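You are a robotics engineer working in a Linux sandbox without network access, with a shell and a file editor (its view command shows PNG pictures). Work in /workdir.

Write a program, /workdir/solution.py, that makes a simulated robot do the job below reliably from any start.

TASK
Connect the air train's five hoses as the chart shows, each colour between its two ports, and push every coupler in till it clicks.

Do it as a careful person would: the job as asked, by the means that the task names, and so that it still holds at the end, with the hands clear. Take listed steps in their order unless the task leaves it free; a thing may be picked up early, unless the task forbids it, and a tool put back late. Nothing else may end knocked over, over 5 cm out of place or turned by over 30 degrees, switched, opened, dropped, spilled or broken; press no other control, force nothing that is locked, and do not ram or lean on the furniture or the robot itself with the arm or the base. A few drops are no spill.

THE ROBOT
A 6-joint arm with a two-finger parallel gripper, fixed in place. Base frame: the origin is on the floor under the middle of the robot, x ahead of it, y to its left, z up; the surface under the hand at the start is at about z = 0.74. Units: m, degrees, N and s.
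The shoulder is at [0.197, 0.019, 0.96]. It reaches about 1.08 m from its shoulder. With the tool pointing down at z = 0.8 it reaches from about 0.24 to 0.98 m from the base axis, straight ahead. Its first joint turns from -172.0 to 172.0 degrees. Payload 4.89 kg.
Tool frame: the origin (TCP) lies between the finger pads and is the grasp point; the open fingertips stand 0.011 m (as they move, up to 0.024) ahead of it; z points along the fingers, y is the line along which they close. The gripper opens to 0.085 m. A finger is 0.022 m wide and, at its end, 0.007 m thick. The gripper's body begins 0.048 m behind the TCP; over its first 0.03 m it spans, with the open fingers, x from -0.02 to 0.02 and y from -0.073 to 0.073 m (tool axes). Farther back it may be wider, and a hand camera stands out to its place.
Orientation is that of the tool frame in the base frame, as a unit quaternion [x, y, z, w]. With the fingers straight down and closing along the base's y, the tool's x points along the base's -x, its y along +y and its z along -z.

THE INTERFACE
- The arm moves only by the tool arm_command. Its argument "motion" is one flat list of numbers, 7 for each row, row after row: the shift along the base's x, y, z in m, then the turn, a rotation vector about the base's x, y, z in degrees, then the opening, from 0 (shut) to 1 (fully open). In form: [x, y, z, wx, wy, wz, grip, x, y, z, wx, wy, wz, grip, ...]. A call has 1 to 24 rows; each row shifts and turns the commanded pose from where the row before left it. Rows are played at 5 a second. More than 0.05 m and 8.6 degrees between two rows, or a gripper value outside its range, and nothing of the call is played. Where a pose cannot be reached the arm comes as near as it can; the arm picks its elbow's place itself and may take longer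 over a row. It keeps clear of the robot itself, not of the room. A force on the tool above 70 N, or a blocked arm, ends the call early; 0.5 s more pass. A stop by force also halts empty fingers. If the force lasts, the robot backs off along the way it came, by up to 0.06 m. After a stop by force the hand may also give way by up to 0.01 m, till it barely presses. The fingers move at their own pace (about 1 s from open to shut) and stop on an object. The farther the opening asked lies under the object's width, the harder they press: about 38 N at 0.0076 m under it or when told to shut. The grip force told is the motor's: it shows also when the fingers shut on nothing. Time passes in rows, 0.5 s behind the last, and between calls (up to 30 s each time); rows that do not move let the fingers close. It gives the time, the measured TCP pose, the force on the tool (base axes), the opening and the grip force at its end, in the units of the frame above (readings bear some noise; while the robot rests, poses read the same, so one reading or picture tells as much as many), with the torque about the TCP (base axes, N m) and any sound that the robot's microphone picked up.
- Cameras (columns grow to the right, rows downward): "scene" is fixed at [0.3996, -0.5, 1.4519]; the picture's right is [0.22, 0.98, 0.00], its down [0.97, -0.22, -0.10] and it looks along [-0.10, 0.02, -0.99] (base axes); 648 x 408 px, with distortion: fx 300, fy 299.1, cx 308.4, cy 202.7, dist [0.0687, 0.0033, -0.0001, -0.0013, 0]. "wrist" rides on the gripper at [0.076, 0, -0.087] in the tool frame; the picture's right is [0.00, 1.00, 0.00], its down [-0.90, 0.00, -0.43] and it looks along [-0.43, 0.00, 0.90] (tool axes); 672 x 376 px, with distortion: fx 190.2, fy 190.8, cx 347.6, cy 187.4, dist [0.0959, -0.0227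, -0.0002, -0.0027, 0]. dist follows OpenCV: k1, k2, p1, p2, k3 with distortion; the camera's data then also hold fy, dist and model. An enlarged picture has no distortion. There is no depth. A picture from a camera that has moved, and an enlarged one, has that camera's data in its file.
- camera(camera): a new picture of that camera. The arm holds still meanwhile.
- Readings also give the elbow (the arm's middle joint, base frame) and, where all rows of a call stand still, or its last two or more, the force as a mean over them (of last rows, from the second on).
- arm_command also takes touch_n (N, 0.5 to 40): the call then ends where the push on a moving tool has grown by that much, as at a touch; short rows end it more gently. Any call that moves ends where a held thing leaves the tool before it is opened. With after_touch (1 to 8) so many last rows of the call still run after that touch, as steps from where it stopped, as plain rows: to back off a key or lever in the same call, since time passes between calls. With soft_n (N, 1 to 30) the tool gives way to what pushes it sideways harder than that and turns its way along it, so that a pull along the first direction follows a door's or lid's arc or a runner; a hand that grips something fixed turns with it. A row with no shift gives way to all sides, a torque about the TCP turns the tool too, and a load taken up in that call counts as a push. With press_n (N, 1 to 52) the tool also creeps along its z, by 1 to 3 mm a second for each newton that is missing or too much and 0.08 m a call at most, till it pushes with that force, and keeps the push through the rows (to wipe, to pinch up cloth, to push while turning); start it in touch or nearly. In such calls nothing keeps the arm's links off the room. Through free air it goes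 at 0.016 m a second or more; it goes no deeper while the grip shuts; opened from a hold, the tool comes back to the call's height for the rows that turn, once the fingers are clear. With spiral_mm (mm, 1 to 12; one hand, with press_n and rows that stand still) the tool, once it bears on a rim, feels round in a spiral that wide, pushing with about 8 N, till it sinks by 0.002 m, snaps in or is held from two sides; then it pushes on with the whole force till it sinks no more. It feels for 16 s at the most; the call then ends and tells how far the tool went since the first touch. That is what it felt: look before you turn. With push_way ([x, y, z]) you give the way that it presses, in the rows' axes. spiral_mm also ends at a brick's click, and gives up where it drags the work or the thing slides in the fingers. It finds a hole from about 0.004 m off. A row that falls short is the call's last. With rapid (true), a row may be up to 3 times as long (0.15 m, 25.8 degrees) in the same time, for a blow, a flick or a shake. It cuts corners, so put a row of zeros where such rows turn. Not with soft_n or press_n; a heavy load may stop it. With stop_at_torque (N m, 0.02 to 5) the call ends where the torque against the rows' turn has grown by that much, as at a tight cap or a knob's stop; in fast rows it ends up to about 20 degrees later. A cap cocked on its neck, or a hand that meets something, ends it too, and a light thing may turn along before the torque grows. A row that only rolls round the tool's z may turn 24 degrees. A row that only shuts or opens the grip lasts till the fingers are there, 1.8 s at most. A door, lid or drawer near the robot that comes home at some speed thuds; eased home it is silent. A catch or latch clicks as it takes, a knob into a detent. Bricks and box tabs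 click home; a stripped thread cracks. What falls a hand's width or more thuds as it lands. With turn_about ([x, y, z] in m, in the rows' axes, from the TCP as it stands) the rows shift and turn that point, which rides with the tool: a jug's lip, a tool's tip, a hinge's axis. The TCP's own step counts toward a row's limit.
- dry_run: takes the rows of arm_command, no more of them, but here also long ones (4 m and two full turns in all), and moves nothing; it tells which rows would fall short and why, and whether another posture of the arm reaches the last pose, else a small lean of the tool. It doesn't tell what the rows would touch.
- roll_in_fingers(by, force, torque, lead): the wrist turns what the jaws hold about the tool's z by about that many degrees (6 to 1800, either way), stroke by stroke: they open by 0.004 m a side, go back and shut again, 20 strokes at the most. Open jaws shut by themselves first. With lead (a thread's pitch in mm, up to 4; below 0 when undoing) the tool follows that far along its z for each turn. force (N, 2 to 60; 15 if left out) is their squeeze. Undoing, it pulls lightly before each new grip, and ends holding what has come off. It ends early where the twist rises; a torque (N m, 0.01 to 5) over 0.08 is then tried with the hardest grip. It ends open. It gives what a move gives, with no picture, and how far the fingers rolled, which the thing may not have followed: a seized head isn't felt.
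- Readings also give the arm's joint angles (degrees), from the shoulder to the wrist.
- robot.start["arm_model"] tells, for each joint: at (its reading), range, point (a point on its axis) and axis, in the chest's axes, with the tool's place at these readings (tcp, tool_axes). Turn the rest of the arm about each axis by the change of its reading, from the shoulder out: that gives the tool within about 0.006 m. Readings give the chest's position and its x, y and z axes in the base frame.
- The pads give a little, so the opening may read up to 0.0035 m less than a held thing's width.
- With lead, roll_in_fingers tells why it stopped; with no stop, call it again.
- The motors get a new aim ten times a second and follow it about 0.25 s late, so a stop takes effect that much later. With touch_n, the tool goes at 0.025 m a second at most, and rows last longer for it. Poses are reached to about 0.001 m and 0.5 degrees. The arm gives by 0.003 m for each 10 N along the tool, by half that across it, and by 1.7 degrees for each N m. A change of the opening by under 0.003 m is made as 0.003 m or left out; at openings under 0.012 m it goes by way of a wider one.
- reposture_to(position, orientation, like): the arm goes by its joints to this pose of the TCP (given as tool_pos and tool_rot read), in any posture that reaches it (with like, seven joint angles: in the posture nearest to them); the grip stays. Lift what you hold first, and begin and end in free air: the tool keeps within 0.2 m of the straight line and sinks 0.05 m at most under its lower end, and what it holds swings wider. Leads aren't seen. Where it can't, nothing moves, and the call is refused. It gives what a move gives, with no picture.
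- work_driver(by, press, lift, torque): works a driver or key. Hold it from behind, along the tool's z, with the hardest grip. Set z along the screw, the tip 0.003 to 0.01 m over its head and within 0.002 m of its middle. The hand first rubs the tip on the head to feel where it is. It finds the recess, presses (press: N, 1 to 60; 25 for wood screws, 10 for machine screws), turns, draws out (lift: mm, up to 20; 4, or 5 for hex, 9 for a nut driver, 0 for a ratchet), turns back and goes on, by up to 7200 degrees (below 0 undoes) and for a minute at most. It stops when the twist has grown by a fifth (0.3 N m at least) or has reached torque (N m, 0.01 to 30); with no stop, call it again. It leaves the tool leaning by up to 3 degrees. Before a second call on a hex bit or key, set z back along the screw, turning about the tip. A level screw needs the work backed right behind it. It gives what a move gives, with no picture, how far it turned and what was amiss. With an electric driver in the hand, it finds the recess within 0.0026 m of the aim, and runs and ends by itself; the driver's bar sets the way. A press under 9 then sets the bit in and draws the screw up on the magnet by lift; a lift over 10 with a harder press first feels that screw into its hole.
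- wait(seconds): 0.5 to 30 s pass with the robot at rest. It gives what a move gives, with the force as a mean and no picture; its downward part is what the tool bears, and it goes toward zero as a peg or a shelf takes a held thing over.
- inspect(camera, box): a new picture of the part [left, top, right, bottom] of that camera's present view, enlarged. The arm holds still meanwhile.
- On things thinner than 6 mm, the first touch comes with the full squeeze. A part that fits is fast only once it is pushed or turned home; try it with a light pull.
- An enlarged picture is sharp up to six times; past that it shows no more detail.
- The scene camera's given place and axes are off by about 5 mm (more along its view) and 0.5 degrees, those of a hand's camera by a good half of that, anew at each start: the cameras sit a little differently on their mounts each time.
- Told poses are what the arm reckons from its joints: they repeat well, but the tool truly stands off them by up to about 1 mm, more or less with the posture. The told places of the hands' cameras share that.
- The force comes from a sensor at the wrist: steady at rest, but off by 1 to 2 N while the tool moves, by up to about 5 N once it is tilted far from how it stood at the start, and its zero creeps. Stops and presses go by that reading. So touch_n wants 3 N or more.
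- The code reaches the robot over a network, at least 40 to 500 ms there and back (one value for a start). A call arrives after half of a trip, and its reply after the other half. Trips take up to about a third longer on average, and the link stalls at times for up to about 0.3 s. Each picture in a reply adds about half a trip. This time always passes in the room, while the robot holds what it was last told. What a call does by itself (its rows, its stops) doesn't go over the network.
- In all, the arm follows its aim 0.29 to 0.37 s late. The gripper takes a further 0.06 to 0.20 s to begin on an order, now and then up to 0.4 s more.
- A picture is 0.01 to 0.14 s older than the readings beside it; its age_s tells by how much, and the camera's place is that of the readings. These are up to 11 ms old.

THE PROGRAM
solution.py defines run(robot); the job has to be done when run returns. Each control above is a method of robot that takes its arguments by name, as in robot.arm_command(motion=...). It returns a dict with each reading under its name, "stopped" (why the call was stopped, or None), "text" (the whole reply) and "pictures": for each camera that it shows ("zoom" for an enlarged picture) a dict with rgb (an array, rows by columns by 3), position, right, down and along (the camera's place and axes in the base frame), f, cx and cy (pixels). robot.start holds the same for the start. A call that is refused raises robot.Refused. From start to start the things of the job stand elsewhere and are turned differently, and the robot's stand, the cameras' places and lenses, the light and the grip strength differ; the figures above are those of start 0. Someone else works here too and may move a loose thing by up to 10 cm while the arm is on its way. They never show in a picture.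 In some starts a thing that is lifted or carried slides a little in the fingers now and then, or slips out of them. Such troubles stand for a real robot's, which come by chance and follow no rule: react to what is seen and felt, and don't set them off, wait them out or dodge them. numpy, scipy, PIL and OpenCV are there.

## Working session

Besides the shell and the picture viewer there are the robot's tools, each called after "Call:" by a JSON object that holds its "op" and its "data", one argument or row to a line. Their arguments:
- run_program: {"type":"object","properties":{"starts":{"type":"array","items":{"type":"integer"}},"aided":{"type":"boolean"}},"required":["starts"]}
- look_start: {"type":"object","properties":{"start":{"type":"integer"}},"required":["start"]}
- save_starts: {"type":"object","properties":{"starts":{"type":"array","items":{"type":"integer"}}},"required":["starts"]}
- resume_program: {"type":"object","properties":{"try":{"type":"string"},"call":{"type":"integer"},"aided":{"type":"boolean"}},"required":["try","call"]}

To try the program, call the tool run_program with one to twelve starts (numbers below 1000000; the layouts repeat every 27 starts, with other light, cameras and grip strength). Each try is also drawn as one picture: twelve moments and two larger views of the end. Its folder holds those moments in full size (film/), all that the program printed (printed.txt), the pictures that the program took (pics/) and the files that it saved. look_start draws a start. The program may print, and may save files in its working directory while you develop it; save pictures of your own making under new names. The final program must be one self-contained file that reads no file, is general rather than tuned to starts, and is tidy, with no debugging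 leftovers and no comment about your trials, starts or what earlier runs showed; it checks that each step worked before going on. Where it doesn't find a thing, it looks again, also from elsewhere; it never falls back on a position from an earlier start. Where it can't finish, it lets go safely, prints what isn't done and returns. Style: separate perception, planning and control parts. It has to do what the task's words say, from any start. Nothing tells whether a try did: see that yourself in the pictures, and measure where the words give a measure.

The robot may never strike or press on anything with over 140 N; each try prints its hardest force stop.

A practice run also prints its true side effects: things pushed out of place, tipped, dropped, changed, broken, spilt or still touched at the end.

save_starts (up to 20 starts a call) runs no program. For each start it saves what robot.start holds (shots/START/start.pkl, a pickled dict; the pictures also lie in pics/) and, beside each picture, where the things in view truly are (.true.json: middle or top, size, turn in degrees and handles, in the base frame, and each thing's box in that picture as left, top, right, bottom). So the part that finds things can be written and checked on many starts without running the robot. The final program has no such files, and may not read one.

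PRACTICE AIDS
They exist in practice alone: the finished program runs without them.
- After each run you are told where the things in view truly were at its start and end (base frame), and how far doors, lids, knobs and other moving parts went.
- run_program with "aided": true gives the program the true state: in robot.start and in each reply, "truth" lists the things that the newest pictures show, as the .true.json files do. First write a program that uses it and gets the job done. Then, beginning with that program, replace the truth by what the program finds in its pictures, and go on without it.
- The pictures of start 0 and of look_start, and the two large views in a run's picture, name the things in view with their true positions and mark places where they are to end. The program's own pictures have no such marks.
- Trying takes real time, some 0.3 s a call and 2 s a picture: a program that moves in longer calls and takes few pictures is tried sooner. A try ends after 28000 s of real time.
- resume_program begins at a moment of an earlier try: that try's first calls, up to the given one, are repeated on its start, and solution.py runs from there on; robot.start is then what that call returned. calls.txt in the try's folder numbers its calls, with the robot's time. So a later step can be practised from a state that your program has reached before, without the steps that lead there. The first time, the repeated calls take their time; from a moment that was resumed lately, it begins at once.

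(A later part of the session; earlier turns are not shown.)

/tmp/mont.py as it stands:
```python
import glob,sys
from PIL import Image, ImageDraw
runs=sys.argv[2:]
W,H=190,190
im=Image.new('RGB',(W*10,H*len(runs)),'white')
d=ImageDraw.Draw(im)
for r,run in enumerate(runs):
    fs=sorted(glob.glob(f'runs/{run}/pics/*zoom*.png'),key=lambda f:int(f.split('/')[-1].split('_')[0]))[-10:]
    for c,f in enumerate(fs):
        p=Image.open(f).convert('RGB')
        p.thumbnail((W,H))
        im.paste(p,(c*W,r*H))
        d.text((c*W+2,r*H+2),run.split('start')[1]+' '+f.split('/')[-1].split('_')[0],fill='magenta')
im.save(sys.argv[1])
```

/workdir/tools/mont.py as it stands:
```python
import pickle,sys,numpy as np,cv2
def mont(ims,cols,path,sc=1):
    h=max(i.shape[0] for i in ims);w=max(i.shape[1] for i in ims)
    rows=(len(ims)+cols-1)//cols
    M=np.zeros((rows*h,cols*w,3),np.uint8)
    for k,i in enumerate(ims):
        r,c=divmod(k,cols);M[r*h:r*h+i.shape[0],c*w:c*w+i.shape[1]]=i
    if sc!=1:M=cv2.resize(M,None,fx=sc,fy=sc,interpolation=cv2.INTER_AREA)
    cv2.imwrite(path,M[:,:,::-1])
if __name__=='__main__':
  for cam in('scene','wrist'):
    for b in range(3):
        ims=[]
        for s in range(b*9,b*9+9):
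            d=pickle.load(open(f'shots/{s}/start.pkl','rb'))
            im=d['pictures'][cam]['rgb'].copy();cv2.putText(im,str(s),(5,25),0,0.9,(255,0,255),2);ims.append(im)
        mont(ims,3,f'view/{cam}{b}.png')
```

```bash
cd /workdir && sed -i 's/W,H=190,190/W,H=190,110/' /tmp/mont.py && python3 /tmp/mont.py /tmp/m047.png 047_start91413 047_start354430; cat runs/04[67]_start*/printed.txt | sed -E 's/(red|blue|green|yellow|black)/X/' | sort | uniq -c; grep -l "slipped" runs/04[67]_start*/printed.txt; cmp solution.py /tmp/final_v11.py && cmp solution.py runs/047_start208029/solution.py && echo same
```

```text
     24 All five hoses are connected and clicked home.
      4 Trying again: no X coupler lies where one seemed to.
      1 Trying again: the X coupler didn't go into cylinder in.
      1 Trying again: the X coupler didn't go into flowmeter out.
      1 Trying again: the X coupler didn't go into pump out.
      6 Trying again: the X coupler slipped out.
      7 Trying again: the X hose is caught.
      3 Trying again: the X hose slipped out.
     10 Trying again: the fingers came down on something.
      2 Trying again: the fingers closed on the wrong thing.
runs/046_start511576/printed.txt
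runs/046_start652498/printed.txt
runs/046_start788911/printed.txt
runs/046_start951695/printed.txt
runs/047_start208029/printed.txt
same
```

View /tmp/m047.png

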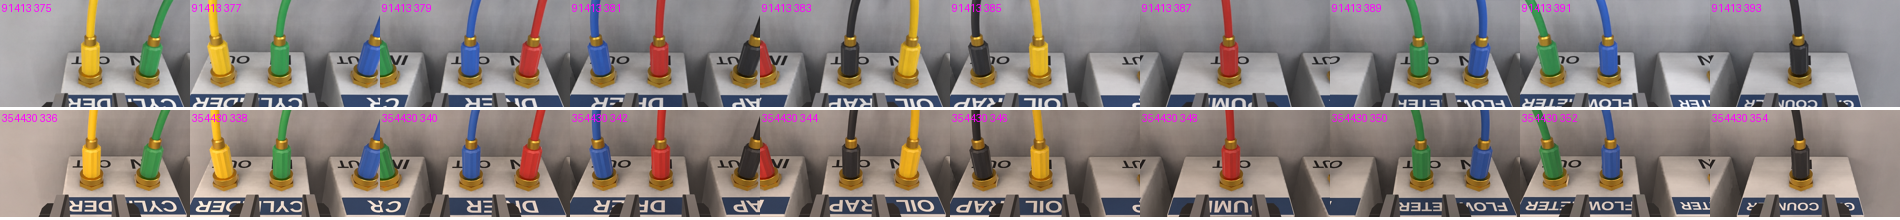

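View /workdir/runs/047_start208029/film.png

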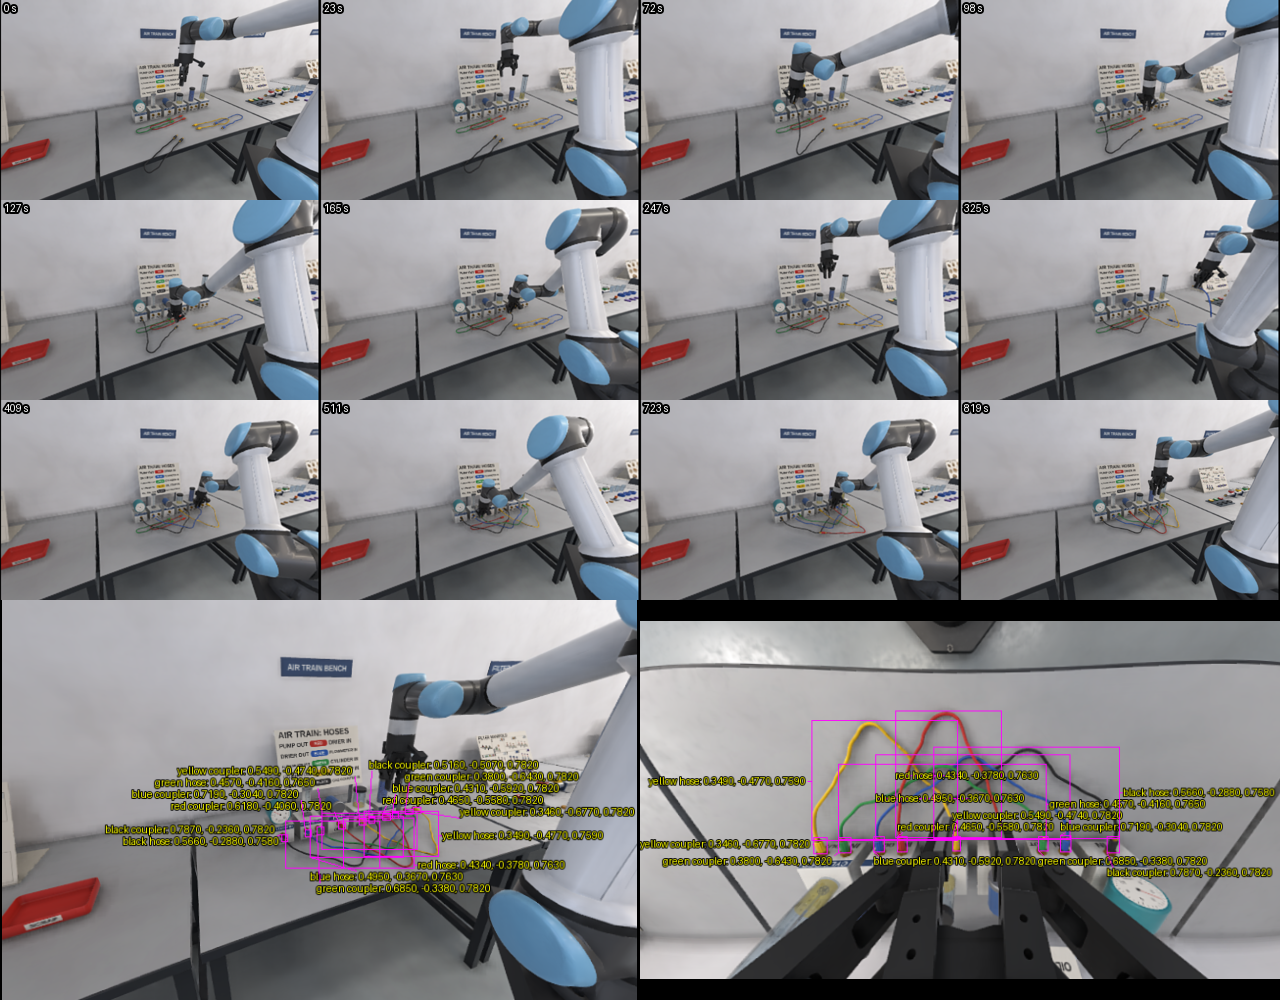

